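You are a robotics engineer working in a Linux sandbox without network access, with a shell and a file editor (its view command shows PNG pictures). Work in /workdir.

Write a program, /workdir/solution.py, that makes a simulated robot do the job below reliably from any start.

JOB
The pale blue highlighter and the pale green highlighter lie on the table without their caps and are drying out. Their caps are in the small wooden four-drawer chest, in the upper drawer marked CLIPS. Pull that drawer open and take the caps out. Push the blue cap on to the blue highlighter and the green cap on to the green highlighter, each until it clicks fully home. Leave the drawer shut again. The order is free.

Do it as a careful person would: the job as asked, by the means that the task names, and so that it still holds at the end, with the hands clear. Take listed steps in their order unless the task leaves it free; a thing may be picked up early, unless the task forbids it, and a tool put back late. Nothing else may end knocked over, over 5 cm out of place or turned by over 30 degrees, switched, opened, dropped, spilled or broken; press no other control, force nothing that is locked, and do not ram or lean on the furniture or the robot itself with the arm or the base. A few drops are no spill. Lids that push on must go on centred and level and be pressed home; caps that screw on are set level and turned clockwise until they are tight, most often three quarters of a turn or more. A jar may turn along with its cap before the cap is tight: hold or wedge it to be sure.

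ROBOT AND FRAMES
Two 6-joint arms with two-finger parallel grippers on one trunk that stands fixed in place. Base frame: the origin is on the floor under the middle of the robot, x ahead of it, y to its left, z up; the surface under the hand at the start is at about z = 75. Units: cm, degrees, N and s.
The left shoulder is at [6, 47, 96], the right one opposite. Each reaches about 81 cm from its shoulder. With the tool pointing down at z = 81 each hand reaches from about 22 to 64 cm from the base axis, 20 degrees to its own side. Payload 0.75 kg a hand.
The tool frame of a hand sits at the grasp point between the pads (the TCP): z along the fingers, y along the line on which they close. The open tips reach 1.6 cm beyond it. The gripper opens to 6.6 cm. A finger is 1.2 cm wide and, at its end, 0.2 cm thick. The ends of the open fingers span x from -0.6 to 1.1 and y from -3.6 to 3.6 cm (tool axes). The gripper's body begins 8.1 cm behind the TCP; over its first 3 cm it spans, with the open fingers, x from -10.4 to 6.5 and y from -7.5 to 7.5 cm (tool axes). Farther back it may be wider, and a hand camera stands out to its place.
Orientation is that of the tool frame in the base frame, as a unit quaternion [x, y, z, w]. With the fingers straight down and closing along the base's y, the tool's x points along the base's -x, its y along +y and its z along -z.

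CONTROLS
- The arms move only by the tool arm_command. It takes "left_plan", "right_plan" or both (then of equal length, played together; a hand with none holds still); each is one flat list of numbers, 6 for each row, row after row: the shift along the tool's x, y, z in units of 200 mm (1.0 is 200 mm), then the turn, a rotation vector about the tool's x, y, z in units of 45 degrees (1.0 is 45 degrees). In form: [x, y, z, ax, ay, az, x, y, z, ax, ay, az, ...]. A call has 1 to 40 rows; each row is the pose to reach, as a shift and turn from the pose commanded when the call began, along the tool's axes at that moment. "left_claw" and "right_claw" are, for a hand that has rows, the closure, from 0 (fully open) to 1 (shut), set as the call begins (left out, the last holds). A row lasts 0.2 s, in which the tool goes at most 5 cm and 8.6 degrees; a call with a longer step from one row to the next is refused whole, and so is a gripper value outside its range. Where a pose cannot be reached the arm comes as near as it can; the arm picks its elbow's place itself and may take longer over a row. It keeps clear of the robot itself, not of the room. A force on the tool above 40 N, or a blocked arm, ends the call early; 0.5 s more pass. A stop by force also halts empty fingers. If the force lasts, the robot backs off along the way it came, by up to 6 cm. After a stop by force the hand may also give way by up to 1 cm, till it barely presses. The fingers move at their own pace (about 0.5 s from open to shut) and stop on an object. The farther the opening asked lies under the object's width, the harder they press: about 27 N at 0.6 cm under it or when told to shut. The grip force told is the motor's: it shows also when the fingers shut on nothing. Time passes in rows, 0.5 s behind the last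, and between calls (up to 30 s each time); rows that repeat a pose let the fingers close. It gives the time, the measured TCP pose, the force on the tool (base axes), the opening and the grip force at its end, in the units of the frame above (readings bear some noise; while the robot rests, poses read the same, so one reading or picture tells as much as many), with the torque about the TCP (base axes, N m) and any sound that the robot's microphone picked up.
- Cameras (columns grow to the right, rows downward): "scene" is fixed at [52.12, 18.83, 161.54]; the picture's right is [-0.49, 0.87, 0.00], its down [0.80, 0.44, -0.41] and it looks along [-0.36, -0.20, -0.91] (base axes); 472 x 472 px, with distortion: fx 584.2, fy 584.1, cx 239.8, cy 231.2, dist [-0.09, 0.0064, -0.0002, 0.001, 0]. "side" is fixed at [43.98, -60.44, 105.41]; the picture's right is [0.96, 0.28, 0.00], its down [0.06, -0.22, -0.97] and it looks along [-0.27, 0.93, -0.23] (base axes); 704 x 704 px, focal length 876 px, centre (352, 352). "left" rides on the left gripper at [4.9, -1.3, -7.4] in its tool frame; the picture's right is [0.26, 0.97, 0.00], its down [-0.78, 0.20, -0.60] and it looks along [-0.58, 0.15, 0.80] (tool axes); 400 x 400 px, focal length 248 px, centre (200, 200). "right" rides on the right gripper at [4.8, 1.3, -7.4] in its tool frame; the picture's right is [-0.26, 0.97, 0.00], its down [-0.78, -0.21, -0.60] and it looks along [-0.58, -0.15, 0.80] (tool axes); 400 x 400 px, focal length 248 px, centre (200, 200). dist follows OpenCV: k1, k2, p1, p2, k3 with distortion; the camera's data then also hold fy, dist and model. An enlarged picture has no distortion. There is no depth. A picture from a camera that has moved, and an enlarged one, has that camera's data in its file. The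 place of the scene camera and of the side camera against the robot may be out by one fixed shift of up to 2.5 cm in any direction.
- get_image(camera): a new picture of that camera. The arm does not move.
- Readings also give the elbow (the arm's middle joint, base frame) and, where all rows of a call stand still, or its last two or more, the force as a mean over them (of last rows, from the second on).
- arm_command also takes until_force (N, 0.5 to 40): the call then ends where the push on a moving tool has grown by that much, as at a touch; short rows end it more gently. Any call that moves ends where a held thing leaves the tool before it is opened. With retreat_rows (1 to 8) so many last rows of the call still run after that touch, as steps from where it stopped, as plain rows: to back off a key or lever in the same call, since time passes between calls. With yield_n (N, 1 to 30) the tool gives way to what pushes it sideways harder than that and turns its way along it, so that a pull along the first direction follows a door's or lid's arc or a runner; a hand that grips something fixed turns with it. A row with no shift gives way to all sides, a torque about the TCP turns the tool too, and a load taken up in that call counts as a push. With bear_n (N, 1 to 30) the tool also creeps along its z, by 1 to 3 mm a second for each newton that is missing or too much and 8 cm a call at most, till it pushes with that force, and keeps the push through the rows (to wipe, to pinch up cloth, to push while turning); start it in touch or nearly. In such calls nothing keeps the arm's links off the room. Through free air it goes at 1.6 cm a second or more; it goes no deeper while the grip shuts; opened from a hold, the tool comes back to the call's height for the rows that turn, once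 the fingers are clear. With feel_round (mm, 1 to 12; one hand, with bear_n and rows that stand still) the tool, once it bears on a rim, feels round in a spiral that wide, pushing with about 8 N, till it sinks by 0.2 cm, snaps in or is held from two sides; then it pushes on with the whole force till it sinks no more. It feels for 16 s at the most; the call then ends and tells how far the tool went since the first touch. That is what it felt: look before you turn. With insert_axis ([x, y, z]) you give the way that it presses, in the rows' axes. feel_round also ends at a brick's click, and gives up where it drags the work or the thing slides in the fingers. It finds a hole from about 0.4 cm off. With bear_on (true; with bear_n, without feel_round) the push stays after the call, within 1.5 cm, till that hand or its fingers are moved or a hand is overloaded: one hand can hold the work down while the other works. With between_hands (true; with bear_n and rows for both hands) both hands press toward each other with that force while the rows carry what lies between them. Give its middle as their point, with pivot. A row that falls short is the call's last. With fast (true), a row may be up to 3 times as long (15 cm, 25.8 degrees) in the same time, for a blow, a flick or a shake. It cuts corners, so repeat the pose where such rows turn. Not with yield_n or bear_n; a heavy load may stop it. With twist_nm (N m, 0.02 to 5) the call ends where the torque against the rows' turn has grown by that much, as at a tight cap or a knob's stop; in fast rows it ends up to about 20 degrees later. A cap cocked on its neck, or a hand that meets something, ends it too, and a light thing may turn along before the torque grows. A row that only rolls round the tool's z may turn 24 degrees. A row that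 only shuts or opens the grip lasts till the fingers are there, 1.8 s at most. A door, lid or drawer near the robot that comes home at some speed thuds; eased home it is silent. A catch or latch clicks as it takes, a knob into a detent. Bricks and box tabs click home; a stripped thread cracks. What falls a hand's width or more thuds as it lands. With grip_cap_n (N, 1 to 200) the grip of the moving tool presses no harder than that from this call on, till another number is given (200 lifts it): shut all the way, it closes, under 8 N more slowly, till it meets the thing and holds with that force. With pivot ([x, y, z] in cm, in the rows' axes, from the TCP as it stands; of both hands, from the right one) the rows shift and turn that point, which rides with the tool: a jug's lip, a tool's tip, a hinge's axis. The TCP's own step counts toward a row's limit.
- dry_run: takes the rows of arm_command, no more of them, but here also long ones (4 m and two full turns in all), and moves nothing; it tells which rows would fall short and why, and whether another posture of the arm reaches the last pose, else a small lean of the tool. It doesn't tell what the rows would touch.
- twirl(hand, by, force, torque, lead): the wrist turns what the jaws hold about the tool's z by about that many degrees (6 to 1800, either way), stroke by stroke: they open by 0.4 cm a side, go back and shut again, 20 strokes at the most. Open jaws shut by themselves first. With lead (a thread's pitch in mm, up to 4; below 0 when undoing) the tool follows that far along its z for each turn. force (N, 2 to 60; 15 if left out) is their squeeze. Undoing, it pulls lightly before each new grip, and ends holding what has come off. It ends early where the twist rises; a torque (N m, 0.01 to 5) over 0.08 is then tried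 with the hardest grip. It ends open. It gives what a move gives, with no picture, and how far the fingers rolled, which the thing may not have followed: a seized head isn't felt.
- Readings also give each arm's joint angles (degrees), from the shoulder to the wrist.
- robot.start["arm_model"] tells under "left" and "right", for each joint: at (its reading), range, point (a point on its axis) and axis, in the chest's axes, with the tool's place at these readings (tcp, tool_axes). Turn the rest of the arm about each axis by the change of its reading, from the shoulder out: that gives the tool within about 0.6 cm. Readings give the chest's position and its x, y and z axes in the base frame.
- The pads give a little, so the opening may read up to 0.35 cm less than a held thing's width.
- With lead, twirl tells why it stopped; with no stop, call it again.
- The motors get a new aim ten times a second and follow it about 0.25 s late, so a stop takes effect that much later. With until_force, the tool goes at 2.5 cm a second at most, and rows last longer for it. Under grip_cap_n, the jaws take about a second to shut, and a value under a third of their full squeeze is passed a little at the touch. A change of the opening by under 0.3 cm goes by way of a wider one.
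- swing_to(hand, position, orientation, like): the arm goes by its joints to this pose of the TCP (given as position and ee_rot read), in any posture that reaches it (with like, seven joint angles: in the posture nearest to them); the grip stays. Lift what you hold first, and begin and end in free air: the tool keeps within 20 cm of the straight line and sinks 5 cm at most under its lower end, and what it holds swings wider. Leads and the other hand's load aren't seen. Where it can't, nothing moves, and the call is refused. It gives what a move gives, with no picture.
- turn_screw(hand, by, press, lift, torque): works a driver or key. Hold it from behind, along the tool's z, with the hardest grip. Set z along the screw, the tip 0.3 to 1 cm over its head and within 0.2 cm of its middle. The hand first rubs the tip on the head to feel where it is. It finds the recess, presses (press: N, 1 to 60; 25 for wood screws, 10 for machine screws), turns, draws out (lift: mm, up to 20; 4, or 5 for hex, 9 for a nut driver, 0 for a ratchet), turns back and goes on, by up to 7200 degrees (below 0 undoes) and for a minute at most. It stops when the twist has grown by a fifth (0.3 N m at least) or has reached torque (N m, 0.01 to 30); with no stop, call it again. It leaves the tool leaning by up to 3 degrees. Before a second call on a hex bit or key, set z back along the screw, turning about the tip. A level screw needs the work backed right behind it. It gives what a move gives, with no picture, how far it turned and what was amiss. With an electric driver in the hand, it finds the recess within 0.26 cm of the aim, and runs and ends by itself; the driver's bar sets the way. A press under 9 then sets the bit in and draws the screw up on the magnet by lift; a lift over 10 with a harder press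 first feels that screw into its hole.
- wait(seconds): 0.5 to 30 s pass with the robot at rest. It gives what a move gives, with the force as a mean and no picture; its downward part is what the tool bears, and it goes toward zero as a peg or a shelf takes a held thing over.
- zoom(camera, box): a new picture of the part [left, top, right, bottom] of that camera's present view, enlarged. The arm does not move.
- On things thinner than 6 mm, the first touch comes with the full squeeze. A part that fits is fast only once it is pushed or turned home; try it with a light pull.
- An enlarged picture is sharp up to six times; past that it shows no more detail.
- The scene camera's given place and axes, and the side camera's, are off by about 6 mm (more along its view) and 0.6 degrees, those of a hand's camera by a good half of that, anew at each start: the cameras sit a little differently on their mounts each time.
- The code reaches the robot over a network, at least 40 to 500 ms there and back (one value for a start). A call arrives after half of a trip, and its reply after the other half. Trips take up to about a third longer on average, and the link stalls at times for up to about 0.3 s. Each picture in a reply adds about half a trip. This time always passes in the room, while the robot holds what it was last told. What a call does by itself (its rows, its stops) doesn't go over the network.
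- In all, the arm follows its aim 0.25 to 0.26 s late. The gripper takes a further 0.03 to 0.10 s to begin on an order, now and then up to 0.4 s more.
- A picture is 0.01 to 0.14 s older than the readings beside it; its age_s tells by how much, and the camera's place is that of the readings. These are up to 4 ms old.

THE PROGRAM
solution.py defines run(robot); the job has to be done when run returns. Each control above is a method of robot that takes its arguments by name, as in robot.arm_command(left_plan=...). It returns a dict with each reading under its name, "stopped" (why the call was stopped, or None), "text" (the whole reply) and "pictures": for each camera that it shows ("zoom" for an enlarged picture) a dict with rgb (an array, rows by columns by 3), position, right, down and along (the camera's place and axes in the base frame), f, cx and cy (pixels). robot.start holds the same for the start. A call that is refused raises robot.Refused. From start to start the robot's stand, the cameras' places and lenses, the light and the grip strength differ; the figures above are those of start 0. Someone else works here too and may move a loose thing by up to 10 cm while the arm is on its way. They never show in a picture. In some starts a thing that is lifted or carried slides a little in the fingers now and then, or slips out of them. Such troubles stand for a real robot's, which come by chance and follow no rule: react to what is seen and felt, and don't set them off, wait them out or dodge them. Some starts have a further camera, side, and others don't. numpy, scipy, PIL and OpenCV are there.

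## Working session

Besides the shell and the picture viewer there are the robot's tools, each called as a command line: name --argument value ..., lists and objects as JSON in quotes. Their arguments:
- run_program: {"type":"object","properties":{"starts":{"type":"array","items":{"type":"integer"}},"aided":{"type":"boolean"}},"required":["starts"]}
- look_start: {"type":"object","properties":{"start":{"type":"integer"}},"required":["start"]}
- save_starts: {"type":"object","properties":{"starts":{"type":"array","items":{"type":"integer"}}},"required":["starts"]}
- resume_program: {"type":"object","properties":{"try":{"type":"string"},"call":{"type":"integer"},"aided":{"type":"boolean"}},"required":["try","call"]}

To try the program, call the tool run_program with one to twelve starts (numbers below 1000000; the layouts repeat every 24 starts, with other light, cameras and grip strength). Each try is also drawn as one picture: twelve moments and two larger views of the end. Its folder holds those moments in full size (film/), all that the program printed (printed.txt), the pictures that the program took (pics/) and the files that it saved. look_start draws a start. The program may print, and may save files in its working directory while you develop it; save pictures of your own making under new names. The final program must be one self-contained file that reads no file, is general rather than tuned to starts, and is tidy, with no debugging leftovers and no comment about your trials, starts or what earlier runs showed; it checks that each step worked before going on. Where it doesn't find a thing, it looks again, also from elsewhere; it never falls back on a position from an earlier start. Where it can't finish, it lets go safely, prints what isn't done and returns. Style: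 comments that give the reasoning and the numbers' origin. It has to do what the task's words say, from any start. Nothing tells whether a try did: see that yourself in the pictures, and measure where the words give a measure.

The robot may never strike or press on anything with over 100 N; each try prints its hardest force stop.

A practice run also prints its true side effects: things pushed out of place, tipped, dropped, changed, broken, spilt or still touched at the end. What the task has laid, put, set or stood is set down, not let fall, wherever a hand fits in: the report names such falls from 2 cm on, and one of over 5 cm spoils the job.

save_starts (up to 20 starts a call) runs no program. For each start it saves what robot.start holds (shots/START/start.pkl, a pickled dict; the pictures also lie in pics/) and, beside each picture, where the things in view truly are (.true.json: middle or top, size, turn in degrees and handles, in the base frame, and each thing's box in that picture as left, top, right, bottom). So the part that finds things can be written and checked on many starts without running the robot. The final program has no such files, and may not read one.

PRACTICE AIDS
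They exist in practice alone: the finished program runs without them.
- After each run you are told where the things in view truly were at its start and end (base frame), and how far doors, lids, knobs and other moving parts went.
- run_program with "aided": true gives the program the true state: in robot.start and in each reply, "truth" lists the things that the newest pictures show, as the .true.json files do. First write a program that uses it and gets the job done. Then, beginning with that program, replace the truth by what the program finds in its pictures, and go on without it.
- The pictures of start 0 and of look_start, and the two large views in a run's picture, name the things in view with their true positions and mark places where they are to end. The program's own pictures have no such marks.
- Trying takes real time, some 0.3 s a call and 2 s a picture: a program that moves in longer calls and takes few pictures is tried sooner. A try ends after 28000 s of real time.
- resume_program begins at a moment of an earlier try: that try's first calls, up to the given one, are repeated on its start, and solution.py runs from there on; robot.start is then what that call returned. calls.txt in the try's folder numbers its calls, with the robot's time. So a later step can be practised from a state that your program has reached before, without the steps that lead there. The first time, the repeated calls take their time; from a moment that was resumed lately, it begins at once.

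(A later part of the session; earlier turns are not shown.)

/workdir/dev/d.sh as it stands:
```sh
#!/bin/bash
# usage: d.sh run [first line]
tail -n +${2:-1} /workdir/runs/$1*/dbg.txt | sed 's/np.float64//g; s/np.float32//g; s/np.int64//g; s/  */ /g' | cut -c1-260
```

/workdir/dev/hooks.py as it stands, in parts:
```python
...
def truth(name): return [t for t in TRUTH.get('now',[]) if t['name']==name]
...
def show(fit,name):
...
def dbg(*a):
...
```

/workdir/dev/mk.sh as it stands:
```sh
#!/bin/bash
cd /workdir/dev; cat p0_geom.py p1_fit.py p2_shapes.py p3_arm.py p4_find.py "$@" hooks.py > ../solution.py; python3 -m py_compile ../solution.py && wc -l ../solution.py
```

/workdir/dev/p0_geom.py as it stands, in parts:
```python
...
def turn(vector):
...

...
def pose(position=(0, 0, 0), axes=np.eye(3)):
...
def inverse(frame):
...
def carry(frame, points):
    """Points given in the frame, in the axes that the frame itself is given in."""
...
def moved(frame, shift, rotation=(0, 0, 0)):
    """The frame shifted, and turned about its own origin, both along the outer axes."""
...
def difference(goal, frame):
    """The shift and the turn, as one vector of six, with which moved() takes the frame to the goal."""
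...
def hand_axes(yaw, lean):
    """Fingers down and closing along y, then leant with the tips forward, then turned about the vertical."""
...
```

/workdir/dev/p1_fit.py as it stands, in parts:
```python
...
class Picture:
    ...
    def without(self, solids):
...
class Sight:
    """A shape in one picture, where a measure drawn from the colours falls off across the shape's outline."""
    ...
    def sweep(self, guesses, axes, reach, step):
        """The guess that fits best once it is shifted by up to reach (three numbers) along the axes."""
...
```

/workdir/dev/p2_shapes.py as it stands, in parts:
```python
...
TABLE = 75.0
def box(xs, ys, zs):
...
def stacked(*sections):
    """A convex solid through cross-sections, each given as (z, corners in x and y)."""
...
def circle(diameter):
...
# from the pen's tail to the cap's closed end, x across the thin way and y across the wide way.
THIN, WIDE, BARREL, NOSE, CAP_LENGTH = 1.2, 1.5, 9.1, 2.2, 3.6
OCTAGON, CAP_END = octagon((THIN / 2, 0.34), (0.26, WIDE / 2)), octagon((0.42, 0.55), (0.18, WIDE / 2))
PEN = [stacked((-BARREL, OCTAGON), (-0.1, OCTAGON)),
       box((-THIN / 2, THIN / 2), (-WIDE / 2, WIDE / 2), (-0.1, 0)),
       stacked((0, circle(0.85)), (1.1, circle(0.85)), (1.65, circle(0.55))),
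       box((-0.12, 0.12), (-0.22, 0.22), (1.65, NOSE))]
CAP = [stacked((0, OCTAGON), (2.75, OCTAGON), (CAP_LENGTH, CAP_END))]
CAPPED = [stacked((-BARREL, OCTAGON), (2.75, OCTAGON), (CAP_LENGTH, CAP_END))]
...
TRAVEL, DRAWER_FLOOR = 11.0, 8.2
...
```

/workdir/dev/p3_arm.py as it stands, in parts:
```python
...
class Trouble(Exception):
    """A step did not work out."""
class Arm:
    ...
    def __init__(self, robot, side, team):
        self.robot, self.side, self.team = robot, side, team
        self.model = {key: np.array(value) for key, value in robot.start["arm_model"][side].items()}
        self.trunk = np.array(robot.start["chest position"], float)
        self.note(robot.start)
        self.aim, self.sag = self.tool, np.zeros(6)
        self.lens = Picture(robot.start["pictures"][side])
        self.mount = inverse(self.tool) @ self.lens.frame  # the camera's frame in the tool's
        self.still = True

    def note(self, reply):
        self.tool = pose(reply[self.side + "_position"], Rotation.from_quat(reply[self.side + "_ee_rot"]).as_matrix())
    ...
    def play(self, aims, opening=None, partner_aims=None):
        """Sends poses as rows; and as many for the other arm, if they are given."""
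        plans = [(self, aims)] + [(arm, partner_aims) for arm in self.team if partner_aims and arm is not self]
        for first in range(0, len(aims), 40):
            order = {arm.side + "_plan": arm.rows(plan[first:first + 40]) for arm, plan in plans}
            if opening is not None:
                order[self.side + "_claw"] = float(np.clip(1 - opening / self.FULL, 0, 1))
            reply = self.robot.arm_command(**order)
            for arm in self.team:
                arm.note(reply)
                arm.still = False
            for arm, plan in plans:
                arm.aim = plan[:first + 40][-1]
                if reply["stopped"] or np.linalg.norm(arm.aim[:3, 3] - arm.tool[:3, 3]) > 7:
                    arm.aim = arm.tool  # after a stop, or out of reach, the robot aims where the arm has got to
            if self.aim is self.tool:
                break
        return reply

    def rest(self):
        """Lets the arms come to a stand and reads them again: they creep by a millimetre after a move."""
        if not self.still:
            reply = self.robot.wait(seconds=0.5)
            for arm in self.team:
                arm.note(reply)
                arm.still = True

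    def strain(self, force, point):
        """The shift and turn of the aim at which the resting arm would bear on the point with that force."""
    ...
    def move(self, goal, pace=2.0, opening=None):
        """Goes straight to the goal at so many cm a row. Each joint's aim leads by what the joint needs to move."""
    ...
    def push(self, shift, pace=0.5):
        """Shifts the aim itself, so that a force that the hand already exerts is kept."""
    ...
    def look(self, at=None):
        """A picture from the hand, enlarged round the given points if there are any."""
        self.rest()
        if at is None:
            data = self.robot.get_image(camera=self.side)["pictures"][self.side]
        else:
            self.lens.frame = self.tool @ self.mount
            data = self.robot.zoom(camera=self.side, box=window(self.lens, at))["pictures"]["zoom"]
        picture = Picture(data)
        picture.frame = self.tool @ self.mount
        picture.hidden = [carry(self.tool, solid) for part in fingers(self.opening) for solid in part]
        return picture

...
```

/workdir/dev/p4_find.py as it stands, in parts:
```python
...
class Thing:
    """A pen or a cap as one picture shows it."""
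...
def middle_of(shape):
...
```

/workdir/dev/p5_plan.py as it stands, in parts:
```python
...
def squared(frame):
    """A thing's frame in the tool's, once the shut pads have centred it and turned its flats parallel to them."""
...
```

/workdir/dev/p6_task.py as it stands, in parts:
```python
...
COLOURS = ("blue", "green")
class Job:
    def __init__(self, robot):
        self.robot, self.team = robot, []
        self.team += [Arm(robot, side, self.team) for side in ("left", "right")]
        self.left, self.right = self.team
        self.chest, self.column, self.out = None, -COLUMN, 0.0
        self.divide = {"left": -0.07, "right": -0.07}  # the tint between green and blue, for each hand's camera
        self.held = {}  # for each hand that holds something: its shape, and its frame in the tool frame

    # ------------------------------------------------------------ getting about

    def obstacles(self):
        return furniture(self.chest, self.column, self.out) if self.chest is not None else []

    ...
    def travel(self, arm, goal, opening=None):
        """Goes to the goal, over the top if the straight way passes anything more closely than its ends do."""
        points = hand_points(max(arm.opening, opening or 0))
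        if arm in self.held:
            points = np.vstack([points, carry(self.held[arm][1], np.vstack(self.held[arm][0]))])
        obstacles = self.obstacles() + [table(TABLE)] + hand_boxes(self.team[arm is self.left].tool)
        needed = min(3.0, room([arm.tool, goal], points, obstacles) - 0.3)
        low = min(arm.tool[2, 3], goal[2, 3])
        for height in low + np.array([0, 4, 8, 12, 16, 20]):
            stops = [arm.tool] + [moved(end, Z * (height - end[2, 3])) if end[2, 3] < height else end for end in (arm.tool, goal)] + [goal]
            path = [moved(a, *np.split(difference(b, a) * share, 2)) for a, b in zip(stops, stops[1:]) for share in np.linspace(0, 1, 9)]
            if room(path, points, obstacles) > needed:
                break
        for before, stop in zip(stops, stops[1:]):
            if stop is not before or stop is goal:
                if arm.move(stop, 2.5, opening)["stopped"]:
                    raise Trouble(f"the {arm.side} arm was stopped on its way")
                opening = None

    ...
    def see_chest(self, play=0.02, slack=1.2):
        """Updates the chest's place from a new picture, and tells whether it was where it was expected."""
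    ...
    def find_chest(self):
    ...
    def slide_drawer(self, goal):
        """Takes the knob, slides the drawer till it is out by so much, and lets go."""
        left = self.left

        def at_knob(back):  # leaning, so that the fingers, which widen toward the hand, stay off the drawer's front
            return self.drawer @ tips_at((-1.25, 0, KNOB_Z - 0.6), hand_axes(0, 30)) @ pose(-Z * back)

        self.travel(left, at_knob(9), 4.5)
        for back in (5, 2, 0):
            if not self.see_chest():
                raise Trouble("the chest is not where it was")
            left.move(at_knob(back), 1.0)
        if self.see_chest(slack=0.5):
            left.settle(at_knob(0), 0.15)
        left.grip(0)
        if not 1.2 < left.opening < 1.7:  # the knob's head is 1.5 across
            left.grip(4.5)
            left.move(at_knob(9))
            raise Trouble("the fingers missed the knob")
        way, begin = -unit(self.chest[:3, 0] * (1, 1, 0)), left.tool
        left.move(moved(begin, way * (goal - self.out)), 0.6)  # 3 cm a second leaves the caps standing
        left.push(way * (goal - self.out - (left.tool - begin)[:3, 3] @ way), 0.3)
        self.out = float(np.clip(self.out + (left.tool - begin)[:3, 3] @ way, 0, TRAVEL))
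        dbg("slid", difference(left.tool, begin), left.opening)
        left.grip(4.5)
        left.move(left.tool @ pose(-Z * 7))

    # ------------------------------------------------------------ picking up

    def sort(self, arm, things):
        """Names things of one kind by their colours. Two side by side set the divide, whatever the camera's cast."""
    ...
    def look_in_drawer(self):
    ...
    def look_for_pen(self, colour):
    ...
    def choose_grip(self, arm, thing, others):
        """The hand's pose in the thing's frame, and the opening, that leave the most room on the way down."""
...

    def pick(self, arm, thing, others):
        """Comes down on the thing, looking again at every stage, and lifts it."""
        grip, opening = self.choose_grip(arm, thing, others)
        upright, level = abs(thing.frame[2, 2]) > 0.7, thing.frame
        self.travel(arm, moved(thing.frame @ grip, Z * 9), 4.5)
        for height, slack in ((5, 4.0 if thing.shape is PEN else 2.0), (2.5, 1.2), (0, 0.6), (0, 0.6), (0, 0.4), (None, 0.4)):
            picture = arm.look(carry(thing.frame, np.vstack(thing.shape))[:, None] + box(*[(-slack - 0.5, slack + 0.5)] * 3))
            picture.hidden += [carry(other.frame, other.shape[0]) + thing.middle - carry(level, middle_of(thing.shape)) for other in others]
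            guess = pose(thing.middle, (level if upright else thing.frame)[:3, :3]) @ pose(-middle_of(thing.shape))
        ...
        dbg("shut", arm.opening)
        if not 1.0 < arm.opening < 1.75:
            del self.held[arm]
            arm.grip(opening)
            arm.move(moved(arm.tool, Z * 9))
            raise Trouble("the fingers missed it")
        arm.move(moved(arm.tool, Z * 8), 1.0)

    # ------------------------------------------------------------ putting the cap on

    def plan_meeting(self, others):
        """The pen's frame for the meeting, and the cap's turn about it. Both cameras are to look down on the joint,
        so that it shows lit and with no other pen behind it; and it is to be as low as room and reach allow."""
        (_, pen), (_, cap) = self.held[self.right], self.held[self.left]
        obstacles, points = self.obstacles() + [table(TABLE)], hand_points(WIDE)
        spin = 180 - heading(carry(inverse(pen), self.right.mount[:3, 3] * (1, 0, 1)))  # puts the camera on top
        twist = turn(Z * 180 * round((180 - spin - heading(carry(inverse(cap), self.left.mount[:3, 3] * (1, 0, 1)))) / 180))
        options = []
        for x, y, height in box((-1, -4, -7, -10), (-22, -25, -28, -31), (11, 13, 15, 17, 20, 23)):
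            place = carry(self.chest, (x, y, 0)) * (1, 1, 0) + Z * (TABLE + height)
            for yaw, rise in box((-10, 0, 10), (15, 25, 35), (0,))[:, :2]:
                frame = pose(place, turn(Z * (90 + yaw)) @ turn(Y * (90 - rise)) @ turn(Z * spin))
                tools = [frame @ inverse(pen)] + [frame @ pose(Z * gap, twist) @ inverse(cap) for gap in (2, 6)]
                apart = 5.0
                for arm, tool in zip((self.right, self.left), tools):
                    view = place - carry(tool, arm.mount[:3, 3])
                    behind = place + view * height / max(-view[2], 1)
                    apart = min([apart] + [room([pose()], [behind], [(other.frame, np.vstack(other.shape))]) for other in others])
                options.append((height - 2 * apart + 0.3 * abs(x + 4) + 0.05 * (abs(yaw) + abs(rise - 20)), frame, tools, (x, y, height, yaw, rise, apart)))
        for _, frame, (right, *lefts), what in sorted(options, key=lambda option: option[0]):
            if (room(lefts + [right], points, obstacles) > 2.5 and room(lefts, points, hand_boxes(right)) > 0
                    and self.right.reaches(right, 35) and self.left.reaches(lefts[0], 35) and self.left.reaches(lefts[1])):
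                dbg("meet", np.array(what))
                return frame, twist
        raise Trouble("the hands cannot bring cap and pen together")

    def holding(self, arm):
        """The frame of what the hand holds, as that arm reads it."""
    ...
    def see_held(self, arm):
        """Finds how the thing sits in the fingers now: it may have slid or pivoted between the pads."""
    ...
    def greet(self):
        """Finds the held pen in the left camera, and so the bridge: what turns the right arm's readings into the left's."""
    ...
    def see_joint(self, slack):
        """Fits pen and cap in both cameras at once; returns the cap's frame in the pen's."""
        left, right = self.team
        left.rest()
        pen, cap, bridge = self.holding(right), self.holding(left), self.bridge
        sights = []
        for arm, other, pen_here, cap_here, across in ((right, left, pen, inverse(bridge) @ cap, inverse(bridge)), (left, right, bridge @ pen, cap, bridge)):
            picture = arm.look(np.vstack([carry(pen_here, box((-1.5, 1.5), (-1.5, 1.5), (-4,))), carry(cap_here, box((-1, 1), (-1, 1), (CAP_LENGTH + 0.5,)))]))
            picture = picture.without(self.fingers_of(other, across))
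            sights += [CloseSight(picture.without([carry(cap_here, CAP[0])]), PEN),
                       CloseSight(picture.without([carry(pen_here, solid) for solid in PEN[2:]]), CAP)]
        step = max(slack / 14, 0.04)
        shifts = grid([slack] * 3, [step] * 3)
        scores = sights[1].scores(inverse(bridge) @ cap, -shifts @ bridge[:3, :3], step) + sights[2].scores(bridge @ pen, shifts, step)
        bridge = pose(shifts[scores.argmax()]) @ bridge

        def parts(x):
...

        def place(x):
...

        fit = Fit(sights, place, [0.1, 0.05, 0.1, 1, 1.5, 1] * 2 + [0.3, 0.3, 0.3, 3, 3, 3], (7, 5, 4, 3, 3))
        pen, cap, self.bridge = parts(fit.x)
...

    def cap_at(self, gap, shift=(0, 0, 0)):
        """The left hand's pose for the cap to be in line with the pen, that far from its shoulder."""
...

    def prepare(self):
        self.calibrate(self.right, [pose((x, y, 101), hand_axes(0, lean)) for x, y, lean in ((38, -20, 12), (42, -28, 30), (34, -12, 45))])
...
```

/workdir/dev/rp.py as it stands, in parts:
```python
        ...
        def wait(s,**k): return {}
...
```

View /workdir/pics/m.png

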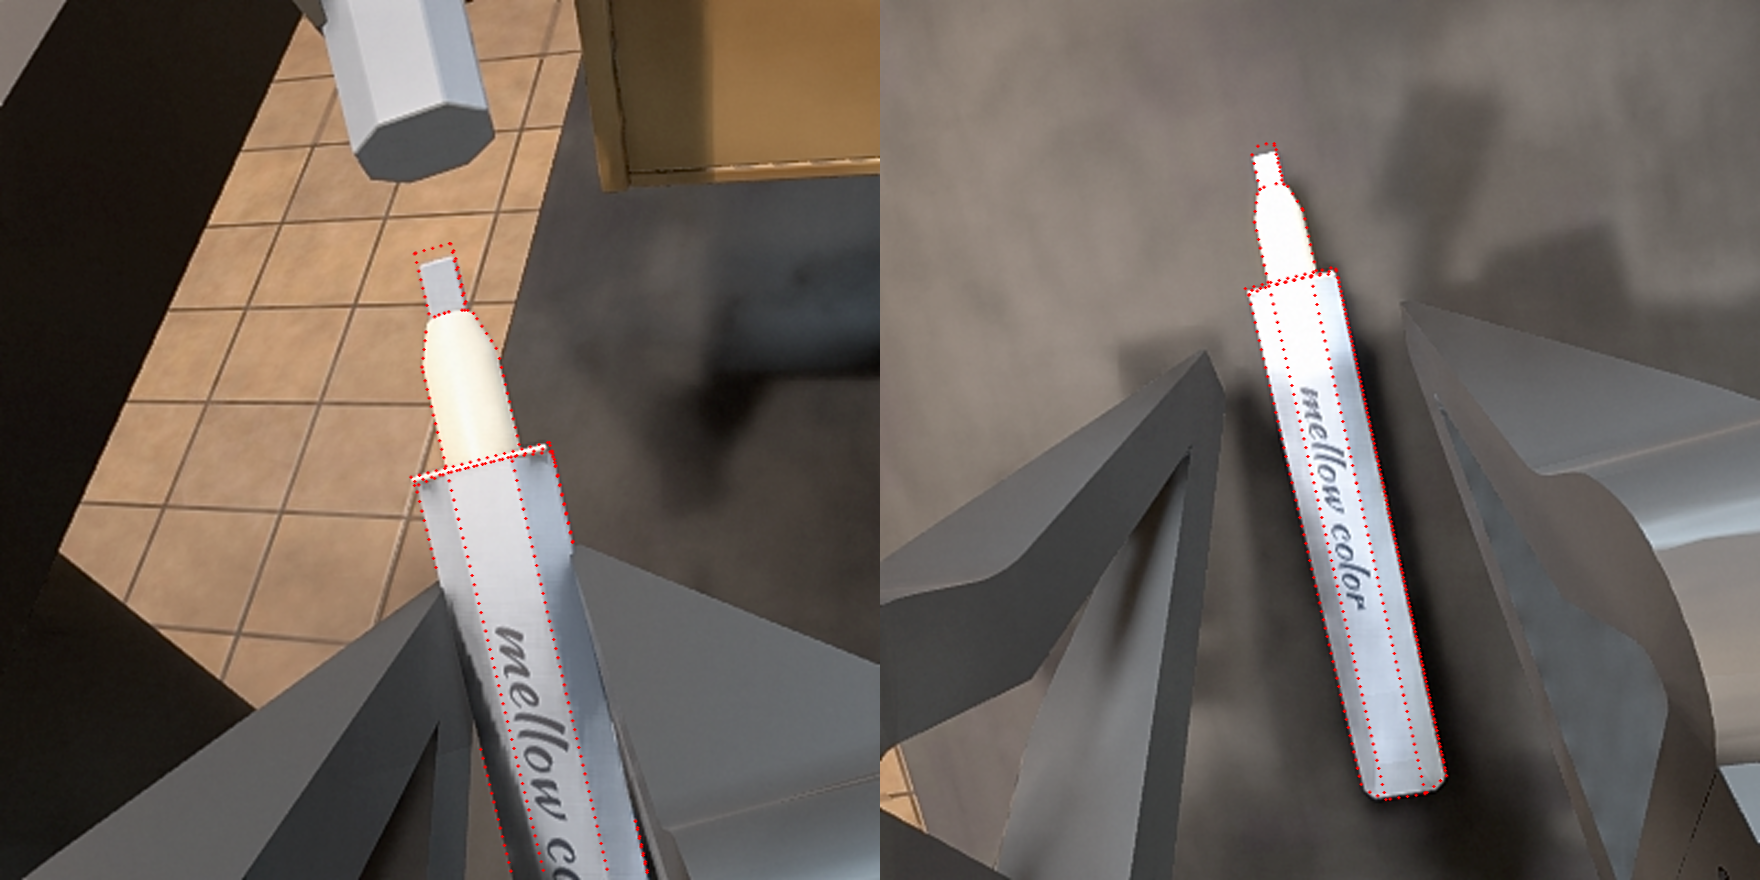

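```bash
cd /workdir/dev; python3 - <<'E'
s=open('p2_shapes.py').read()
s=s.replace("1.2, 1.5, 9.1, 2.2, 3.6","1.2, 1.5, 9.05, 2.13, 3.6").replace("(-0.1, OCTAGON)","(-0.04, OCTAGON)").replace("(-0.1, 0)),","(-0.04, 0)),")
s=s.replace("stacked((0, circle(0.85)), (1.1, circle(0.85)), (1.65, circle(0.55)))","stacked((0, circle(0.84)), (1.15, circle(0.84)), (1.58, circle(0.52)))").replace("(-0.22, 0.22), (1.65, NOSE)","(-0.2, 0.2), (1.58, NOSE)")
open('p2_shapes.py','w').write(s)

s=open('p3_arm.py').read()
s=s.replace('''        self.still = True

''','''        self.still, self.heard = True, ""

    def call(self, control, **arguments):
        """Calls a control of the robot, and lets both arms take note of the reply."""
        reply = getattr(self.robot, control)(**arguments)
        for arm in self.team:
            arm.heard += str(reply.get("heard", ""))
            if "left_position" in reply:
                arm.note(reply)
                arm.still = control == "wait"
        return reply

''')
s=s.replace('''            reply = self.robot.arm_command(**order)
            for arm in self.team:
                arm.note(reply)
                arm.still = False
''','''            reply = self.call("arm_command", **order)
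''')
s=s.replace('''            reply = self.robot.wait(seconds=0.5)
            for arm in self.team:
                arm.note(reply)
                arm.still = True
''','''            self.call("wait", seconds=0.5)
''')
s=s.replace('self.robot.get_image(camera=self.side)','self.call("get_image", camera=self.side)').replace('self.robot.zoom(camera=self.side,','self.call("zoom", camera=self.side,')
open('p3_arm.py','w').write(s)

s=open('p6_task.py').read()
s=s.replace('''        self.held = {}  # for each hand that holds something: its shape, and its frame in the tool frame
''','''        self.held = {}  # for each hand that holds something: its shape, and its frame in the tool frame
        self.bridge, self.twist = pose(), np.eye(3)
        self.homes = {}  # for each colour: where the pen lay when it was first taken up
        self.others = []  # what else lay on the table then
        self.capped = set()
''')
s=s.replace('''        left.push(way * (goal - self.out - (left.tool - begin)[:3, 3] @ way), 0.3)
''','''        beyond = -0.4 * (goal == 0)  # so that it surely comes home; the soft arm gives way by that much
        left.push(way * (goal + beyond - self.out - (left.tool - begin)[:3, 3] @ way), 0.3)
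''')
s=s.replace('''        left.move(left.tool @ pose(-Z * 7))

''','''        left.move(left.tool @ pose(-Z * 7))
        if not self.see_chest(play=1.0) or abs(self.out - goal) > (1.0 if goal else 0.3):
            raise Trouble("the drawer has not gone all the way")

''')
a=s.index("    def pick(self"); b=s.index("    # ------------------------------------------------------------ putting the cap on")
s=s[:a]+'''    def track(self, arm, thing, axes, slack, hidden=()):
        """The thing found anew within slack of where it was; or None. It is taken to be turned much as the axes are."""
        upright = abs(axes[2, 2]) > 0.7
        picture = arm.look(carry(thing.frame, np.vstack(thing.shape))[:, None] + box(*[(-slack - 0.5, slack + 0.5)] * 3)).without(hidden)
        guesses = [pose(thing.middle, turn(Z * yaw) @ axes) @ pose(-middle_of(thing.shape)) for yaw in (-slack, 0, slack)]
        step = max(0.12, slack / 20)
        guess = Sight(picture, thing.shape, thing.measure, 0.02).sweep(guesses, picture.frame[:3, :3], (slack, slack, min(slack, 1.5)), (step, step, 0.5))
        thing = Thing(picture, thing.shape, guess, thing.measure, [1, 1, 1, 2, 2, 3] if upright else [1, 1, 1, 3, 3, 0.1], 0.3)
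        show(thing.fit, "track"); dbg("track", thing.middle, round(thing.share, 2), thing.seen)
        return thing if thing.share > (0.6 if thing.shape is CAP else 0.8) else None

    def pick(self, arm, thing, others):
        """Comes down on the thing, looking again at every stage, and lifts it. Returns where it lay."""
        grip, opening = self.choose_grip(arm, thing, others)
        upright, first = abs(thing.frame[2, 2]) > 0.7, thing
        self.travel(arm, moved(thing.frame @ grip, Z * 9), 4.5)
        for height, slack in ((5, 2.0 if thing.shape is CAP else 4.0), (2.5, 1.2), (0, 0.6), (0, 0.6), (0, 0.4), (None, 0.4)):
            hidden = [carry(other.frame, other.shape[0]) + thing.middle - first.middle for other in others]
            thing = self.track(arm, thing, (first if upright else thing).frame[:3, :3], slack, hidden)
            if thing is None:
                arm.move(moved(arm.tool, Z * 6))
                raise Trouble("it is no longer where it was seen")
            dbg("   miss", difference(thing.frame @ grip, arm.tool))
            if height is None or np.linalg.norm((thing.frame @ grip - arm.tool)[:3, 3]) < 0.22:
                break
            arm.move(moved(thing.frame @ grip, Z * height), 1.0, opening)
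        self.held[arm] = thing.shape, squared(inverse(arm.tool) @ thing.frame)
        arm.grip(0)
        dbg("shut", arm.opening)
        if not 1.0 < arm.opening < 1.75:
            del self.held[arm]
            arm.grip(opening)
            arm.move(moved(arm.tool, Z * 9))
            raise Trouble("the fingers missed it")
        return self.holding(arm)

    def lift(self, arm, height):
        arm.move(moved(arm.tool, Z * height), 1.0)
        self.check_hands()

    def check_hands(self):
        lost = [arm for arm in self.held if arm.opening < 0.9]
        for arm in lost:
            del self.held[arm]
        if lost:
            raise Trouble(f"it slipped out of the {lost[0].side} hand")

    def put_down(self, arm, place):
        """Sets what the hand holds at the place, given as the thing's own frame, and lets go."""
        self.travel(arm, moved(place @ inverse(self.held[arm][1]), Z * 2.5))
        self.see_held(arm)
        for height, pace in ((0.6, 0.8), (-0.1, 0.3)):
            arm.move(moved(place @ inverse(self.held[arm][1]), Z * height), pace)
            self.check_hands()
        dbg("put", difference(self.holding(arm), place))
        del self.held[arm]
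        arm.grip(3.0)
        arm.move(moved(arm.tool, Z * 9))

'''+s[b:]
s=s.replace('''                    raise Trouble(f"the {arm.side} arm was stopped on its way")
''','''                    self.check_hands()
                    raise Trouble(f"the {arm.side} arm was stopped on its way")
''')
s=s.replace("def plan_meeting(self, others):","def plan_meeting(self):").replace("for other in others])\n                options","for other in self.others])\n                options")
s=s.replace("[0.1, 0.05, 0.1, 1, 1.5, 1] * 2 + [0.3, 0.3, 0.3, 3, 3, 3]","[0.1, 0.05, 0.1, 1, 1, 1] * 2 + [0.3] * 3 + [4 * slack ** 1.5] * 3")
s=s.replace('''        left, right = self.team
        left.rest()
        pen, cap, bridge =''','''        left, right = self.team
        left.rest()
        self.check_hands()
        pen, cap, bridge =''')
a=s.index("    def prepare(self)")
s=s[:a]+'''    def insert(self):
        """Brings the nib into the cap's mouth. The hole leaves it 0.3 cm of play the thin way and 0.2 the wide way."""
        gap, slack = 4.3, 1.0
        for _ in range(24):
            self.left.move(self.cap_at(gap), 0.4)
            x, y, z = self.see_joint(slack)[:3, 3]
            if z < NOSE - 0.4 and abs(x) < 0.4 and abs(y) < 0.4:
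                return
            slack = 0.6 if gap > 4 else 0.5
            if gap > 4:
                gap = 3.2
            elif gap < NOSE:  # the nib has met the rim
                gap = NOSE + 0.7
            else:
                gap = NOSE - 0.7 if z < NOSE + 0.7 and abs(x) < 0.17 and abs(y) < 0.13 else NOSE + 0.4
        raise Trouble("the nib does not go into the cap")

    def press_home(self):
        """Both arms lean toward each other, so that the joint stays where it is, harder and harder till it snaps."""
        left, right = self.team
        left.heard = ""
        for gap in (0.7, 0):
            left.move(self.cap_at(gap), 0.3)
            self.see_joint(0.5)
        cap, pen, aims = self.holding(left), self.holding(right), (left.aim, right.aim)
        strains = left.strain(-cap[:3, 2], cap[:3, 3]), right.strain(pen[:3, 2], pen[:3, 3])

        def bear(start, end):
            plans = [[moved(aim, *np.split(strain * force, 2)) for force in np.linspace(start, end, 7)[1:]] for aim, strain in zip(aims, strains)]
            return not left.play(plans[0], None, plans[1])["stopped"]

        force, home = 0, False
        while not home and force < 30:  # the robot itself stops at 40 N, and its reading of force is 10 N out
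            force += 10
            if not bear(force - 10, force):
                raise Trouble("the push was stopped")
            gap = self.see_joint(0.4)[2, 3]
            home = gap < 0.12 and force >= 20 and ("snap" in left.heard or "click" in left.heard) or force == 30 and gap < 0.03
        bear(force, 0)
        if not home:
            raise Trouble("the cap does not click home")

    def join(self):
        left, right = self.team
        frame, self.twist = self.plan_meeting()
        self.bridge = pose()
        self.travel(right, frame @ inverse(self.held[right][1]))
        self.travel(left, self.cap_at(7, Z * 2))
        self.see_held(left)
        self.see_held(right)
        self.greet()
        self.insert()
        self.press_home()
        del self.held[left]
        self.held[right] = CAPPED, self.held[right][1]
        left.grip(3.0)
        left.move(left.tool @ pose(-Z * 7))

    # ------------------------------------------------------------ the whole job

'''+s[a:]+'''
    def open_drawer(self):
        if self.chest is None:
            self.find_chest()
        if self.out < TRAVEL - 1:
            self.slide_drawer(TRAVEL)

    def park(self, arm):
        x, y, z = (-8, -3, 27) if arm is self.left else (-4, -46, 22)
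        self.travel(arm, pose(carry(self.chest, (x, y, 0)) * (1, 1, 0) + Z * (TABLE + z), hand_axes(-90, 0)))

    def do_pen(self, colour):
        left, right = self.team
        if colour not in self.capped:
            if left not in self.held:
                caps = self.look_in_drawer()
                if colour not in caps:
                    raise Trouble(f"the {colour} cap was not found")
                self.pick(left, caps.pop(colour), list(caps.values()))
                self.lift(left, 8)
            if right not in self.held:
                pen, self.others = self.look_for_pen(colour)
                self.homes.setdefault(colour, self.pick(right, pen, self.others))
                self.lift(right, 4)
            self.join()
            self.capped.add(colour)
        self.park(left)
        self.put_down(right, self.homes[colour])

    def persist(self, tries, step, *arguments):
        for _ in range(tries):
            try:
                step(*arguments)
                return True
            except Trouble as trouble:
                dbg("TROUBLE", trouble, [t["centre"] + [t["tilt"]] for t in truth("highlighter") + truth("highlighter cap")])
                print(f"Trying again, since {trouble}.")
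                if "slipped" in str(trouble) or "nib" in str(trouble) or "click" in str(trouble): return False
        return False

    def do(self):
        if self.persist(2, self.prepare) and self.persist(3, self.open_drawer):
            for colour in COLOURS:
                if not self.persist(3, self.do_pen, colour): return
            self.persist(3, self.slide_drawer, 0)


def run(robot):
    Job(robot).do()
'''
open('p6_task.py','w').write(s)
E
./mk.sh p5_plan.py p6_task.py
```

```text
1324 ../solution.py
```

run_program --starts '[2]' --aided true

```text
start 2: the program ran to its end; ended at 389 s after 292 calls; force stops 0; side effects: highlighter green/cap tipped; highlighter green was pushed out of place; highlighter green is still touched; highlighter green/cap is still touched; picture: runs/018_start2/film.png
truly, at the start (base frame, cm): clips drawer middle [49.7, 10.7, 85.0], slid to 0.03 (shut 0.0, open 11.0); highlighter middle [38.0, -9.3, 75.6], turned -90.0 degrees; highlighter middle [48.0, -9.3, 75.6], turned -90.0 degrees; dial middle [51.0, 22.2, 94.8], turned to 0.0 degrees (shut 0.0, open 355.0); timer middle [51.0, 22.2, 91.7], turned -90.0 degrees; trinket dish middle [51.0, 11.8, 91.2], turned -90.0 degrees; tapes drawer middle [49.7, 22.9, 85.0], slid to 0.04 (shut 0.0, open 11.0); desk chest middle [51.0, 16.7, 82.5], turned -90.0 degrees; erasers drawer middle [49.8, 22.8, 77.8], slid to 0.0 (shut 0.0, open 11.0); badges drawer middle [49.8, 10.6, 77.8], slid to 0.0 (shut 0.0, open 11.0); zebra bookmark middle [63.3, -12.1, 76.5], turned -90.0 degrees; wrapped craft mat middle [63.1, -23.9, 75.1], turned -91.0 degrees; bird bookmark middle [65.2, -6.5, 76.5], turned -90.0 degrees; glitter pen middle [66.8, -19.2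, 75.6], turned 180.0 degrees; wrapped notebook middle [67.4, -10.1, 75.8], turned -90.0 degrees; bear sticky note pack middle [62.6, -33.0, 75.2], turned -90.0 degrees
truly, at the end (base frame, cm): clips drawer middle [38.9, 10.8, 85.0], slid to 10.77 (shut 0.0, open 11.0); highlighter middle [38.2, -9.0, 75.6], turned 0.0 degrees; highlighter middle [30.7, -14.8, 82.8], turned -83.0 degrees; highlighter cap middle [29.7, -8.8, 87.1], turned 92.0 degrees; highlighter cap middle [38.2, -3.6, 75.6], turned 0.0 degrees; trinket dish middle [50.9, 11.8, 91.2], turned -91.0 degrees; badges drawer middle [49.7, 10.7, 77.8], slid to 0.0 (shut 0.0, open 11.0); desk chest middle [50.9, 16.8, 82.5], turned -91.0 degrees; zebra bookmark middle [63.3, -12.1, 76.5], turned -90.0 degrees; wrapped craft mat middle [63.1, -23.9, 75.1], turned -91.0 degrees; bird bookmark middle [65.2, -6.5, 76.5], turned -90.0 degrees; tapes drawer middle [49.8, 22.9, 85.0], slid to 0.04 (shut 0.0, open 11.0); timer middle [51.0, 22.3, 91.7], turned -91.0 degrees; glitter pen middle [66.8, -19.2, 75.6], turned 180.0 degrees; dial middle [51.0, 22.3, 94.8], turned to 0.0 degrees (shut 0.0, open 355.0); bear sticky note pack middle [62.6, -33.0, 75.2], turned -90.0 degrees
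truly, parts that move: clips drawer slides from 0 (shut) to 110 (open) mm: 0.3 at the start, 0.3 to 110 on the way, 107.7 at the end; dial turns from 0 (shut) to 355 (open) degrees: 0 at the start, 0 to 0 on the way, 0 at the end; tapes drawer slides from 0 (shut) to 110 (open) mm: 0.4 at the start, 0.4 to 0.4 on the way, 0.4 at the end; erasers drawer slides from 0 (shut) to 110 (open) mm: 0 at the start, 0 to 0 on the way, 0 at the end; badges drawer slides from 0 (shut) to 110 (open) mm: 0 at the start, 0 to 0 on the way, 0 at the end
Trying again, since the nib does not go into the cap.
```

```bash
cd /workdir; dev/d.sh 018 7 | grep -v "miss\|track" | sed 's/ s \[.*TRUE/ T/' | cut -c1-170
```

```text
[44 t=57] slid [-10.92 0.23 0.05 -0.03 -0.33 -0.37] 1.42
[48 t=63] chest [44.2 17.13 75.61 1.53 -1.42 -1.84] 10.87 [1. 1. 0. 1. 0. 1.] 1.0
[52 t=70] chest [43.8 18.11 75.35 3.28 -0.72 -1.9 ] 10.87 [0.93 0. 0.79 0.5 1. ] 0.91
[53 t=70] cap [ 7.67 -0.3 9.83] [-0.01 -0.03 1. ] 1.0 0.0
[53 t=70] cap [ 7.62 -4.22 10.08] [-0.01 -0.04 1. ] 1.0 -0.26
[53 t=70] grip (0, 20, -18) 3.4 0.68
[67 t=88] shut 1.36
[72 t=98] table True [47.14 -7.48 76.06] [ 0.09 1. -0. ] 0.96 54 -0.18
[72 t=98] table True [36.68 -6.67 76.07] [0.06 1. 0.02] 0.96 49 0.07
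[72 t=98] grip (180, 60, 0) 3.4 1.18
[89 t=120] shut 1.36
[90 t=122] meet [ -7. -25. 13. 10. 35. 5.]
[96 t=136] held [-0.08 0.05 -0.28 -1.3 2.03 -2.21] [0.79] [163]
[97 t=136] held [-0.06 0.03 0.01 -0.27 0.53 1.01] [0.85] [274]
[98 t=136] greet [-3.05 0.69 -2.5 -0.59 -5.91 6.07] 0.96875 32 [0.42 0.22 0.62 1.66 2.91 3.41]
[102 t=147] joint [ 0.5 0.05 4.29 -0.52 -2.53 -2.24] [0.83 0.82 0.54 0.84] [271 78 167 153] T [0.56 0.79 4.42] -75/58 99/56
[106 t=152] joint [-0.24 -0.07 3.21 -0.68 0.06 -0.36] [0.85 0.92 0.71 0.83] [265 112 246 153] T [-0.22 0.54 3.32] -75/58 102/59
[110 t=156] joint [ 0.07 -0.01 2.6 0.02 -0.29 0.74] [0.83 0.95 0.64 0.82] [270 130 228 150] T [0.15 0.5 2.73] -75/58 103/58
[114 t=160] joint [-0.09 -0.05 1.4 -0.08 1.24 0.29] [0.82 0.9 0.81 0.85] [228 129 209 144] T [-0.07 0.45 1.48] -75/58 101/59
[118 t=165] joint [0.08 0.07 0.65 0.12 0.45 0.03] [0.79 0.82 0.85 0.8 ] [215 130 199 135] T [0.07 0.42 0.84] -74/58 101/57
[122 t=169] joint [ 0.02 -0.01 0.02 -0.26 0.28 0.66] [0.83 0.95 0.75 0.83] [154 116 146 152] T [-0.05 0.36 0.28] -74/58 101/57
[123 t=173] SOUND heard snap
[126 t=174] joint [ 0.07 0.01 -0.12 -0.61 0.62 0.64] [0.82 0.88 0.75 0.82] [140 118 146 141] T [0.05 0.29 0.07] -74/58 101/57
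[130 t=179] joint [ 0.07 0.01 -0.16 -0.81 1.64 0.68] [0.84 0.89 0.72 0.8 ] [134 118 133 146] T [0.07 0.39 0.09] -74/58 101/57
[139 t=199] held [-0.12 -0. -0.11 0.8 -4.58 -0.27] [0.86] [359]
[141 t=205] put [ 0.09 0.1 0.34 0.47 -0.3 -0.03]
[147 t=213] chest [43.87 17.98 75.2 2.6 -0.56 -2.2 ] 10.87 [0.95 0. 0.86 0.8 1. ] 0.93
[148 t=213] cap [ 7.58 -4.18 10.11] [-0.01 -0.04 1. ] 1.0 -0.27
[148 t=213] grip (0, 28, -7) 3.4 0.08
[162 t=231] shut 1.36
[167 t=238] table False [36.87 -5.7 75.79] [-0.05 -1. -0. ] 0.97 63 0.06
[167 t=238] table True [47.16 -7.49 75.93] [ 0.09 1. -0.01] 0.96 51 -0.17
[167 t=238] grip (180, 60, 0) 3.4 1.14
[187 t=263] shut 1.38
[188 t=265] meet [-10. -31. 11. 0. 35. 5.]
[194 t=279] held [ 0.1 0.01 0.05 -0.91 0.49 -2.21] [0.78] [161]
[195 t=279] held [ 0.01 0.04 -0.12 0.11 -0.56 0.84] [0.93] [287]
[196 t=279] greet [-2.67 1.88 -0.23 3.49 -3.81 5.41] 1.0 39 [0.26 0.15 0.47 1.44 2.66 3.16]
[200 t=288] joint [ 0.23 -0.28 4.58 -0.01 -0.17 -4.63] [0.92 0.63 0.72 0.84] [285 19 202 160] T [-0.63 0.35 5.47] -85/57 91/52
[204 t=293] joint [-0.2 0. 3.55 0.99 -2.19 2.22] [0.92 0.43 0.79 0.83] [284 82 218 161] T [-0.75 0.37 4.01] -85/57 99/52
[208 t=297] joint [-0.26 -0.2 2.89 0.59 -3.24 0.84] [0.91 0.95 0.76 0.83] [278 109 217 148] T [-0.28 0.32 3.04] -84/57 95/55
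[212 t=302] joint [ 0.34 0.16 2.44 -0.28 -1.74 -0.07] [0.91 0.87 0.87 0.8 ] [269 127 252 145] T [0.38 0.68 2.49] -84/57 93/57
[216 t=306] joint [-0.04 -0.12 2.56 0.09 0.38 0.62] [0.92 0.9 0.85 0.78] [279 134 221 147] T [-0.04 0.36 2.69] -84/57 94/59
[220 t=310] joint [-0.44 -0.09 2.03 -0.24 0.21 0.21] [0.94 0.92 0.8 0.83] [270 132 205 145] T [-0.42 0.39 2.1 ] -84/57 92/59
[224 t=314] joint [ 0.29 0.12 2.47 0.03 -0.65 -0.44] [0.92 0.82 0.86 0.8 ] [271 129 253 144] T [0.37 0.6 2.57] -84/57 92/59
[228 t=318] joint [-0.03 -0.02 2.52 0.58 0.48 0.04] [0.91 0.84 0.83 0.8 ] [276 135 225 142] T [0.02 0.51 2.64] -84/57 92/60
[232 t=323] joint [-0.45 -0.08 2.04 -0.46 0.4 0.16] [0.94 0.91 0.81 0.82] [266 131 209 146] T [-0.36 0.47 2.19] -84/57 92/59
[236 t=327] joint [ 0.39 0.06 2.31 0.32 -0.58 0.24] [0.94 0.94 0.86 0.8 ] [264 135 225 140] T [0.39 0.58 2.43] -84/57 93/59
[240 t=331] joint [ 0.05 -0.04 2.56 0.22 -0.2 -0.2 ] [0.92 0.86 0.85 0.76] [277 131 226 140] T [0.05 0.51 2.64] -84/57 92/59
[244 t=336] joint [-0.46 -0.12 2.04 -0.32 0.83 -0.35] [0.93 0.89 0.83 0.79] [266 132 203 145] T [-0.48 0.4 2.24] -84/57 91/60
[248 t=340] joint [ 0.52 0.14 2.25 0.23 -1.88 0.35] [0.92 0.92 0.88 0.76] [255 130 234 140] T [0.57 0.67 2.47] -84/57 93/58
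[252 t=344] joint [-0.08 -0.05 2.5 0.19 1.11 0.07] [0.91 0.87 0.81 0.78] [276 128 222 147] T [-0.03 0.52 2.56] -84/57 92/60
[256 t=349] joint [-0.51 -0.03 2.03 -0.53 0.61 -0.11] [0.92 0.83 0.82 0.77] [265 131 206 146] T [-0.53 0.49 2.16] -84/57 92/60
[260 t=354] joint [ 0.48 0.1 2.31 0.28 -1.35 -0.39] [0.94 0.9 0.83 0.81] [262 132 244 144] T [0.54 0.48 2.47] -83/57 93/59
[264 t=358] joint [ 0.04 -0.13 2.5 0.2 0.95 0.02] [0.92 0.92 0.82 0.79] [275 129 227 150] T [0.02 0.3 2.64] -83/57 93/60
[268 t=362] joint [-0.45 -0.09 2.03 -0.3 0.52 0.23] [0.92 0.93 0.8 0.79] [264 134 207 145] T [-0.4 0.27 2.18] -83/57 93/60
[272 t=367] joint [ 0.32 -0.01 2.29 0.21 -0.42 -0.21] [0.92 0.96 0.86 0.77] [265 130 228 141] T [0.39 0.4 2.43] -83/57 93/59
[276 t=371] joint [ 0.06 0.02 2.52 0.13 -0.13 0.13] [0.92 0.95 0.83 0.76] [275 126 224 136] T [0.14 0.37 2.59] -83/57 94/59
[280 t=375] joint [-0.46 0.05 2.04 -0.1 0.32 0.04] [0.94 0.84 0.79 0.75] [262 131 208 143] T [-0.49 0.48 2.17] -83/57 93/59
[284 t=380] joint [ 0.41 0.1 2.31 -0.07 -0.13 -0.18] [0.93 0.93 0.87 0.81] [260 126 238 144] T [0.54 0.58 2.48] -83/57 93/59
[288 t=384] joint [-0.16 -0.06 2.48 0.24 0.25 -0.08] [0.94 0.88 0.84 0.77] [278 130 222 145] T [-0.09 0.31 2.61] -83/57 93/59
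[292 t=388] joint [-0.39 -0.03 2.04 -0.2 0.29 0.09] [0.93 0.86 0.84 0.77] [267 138 203 142] T [-0.36 0.4 2.19] -83/57 92/59
[292 t=388] TROUBLE the nib does not go into the cap [[38.2, -9.0, 75.6, 90], [30.7, -14.8, 82.8, 57], [29.7, -8.8, 87.1, 59], [38.2, -3.6, 75.6, 90]]
```

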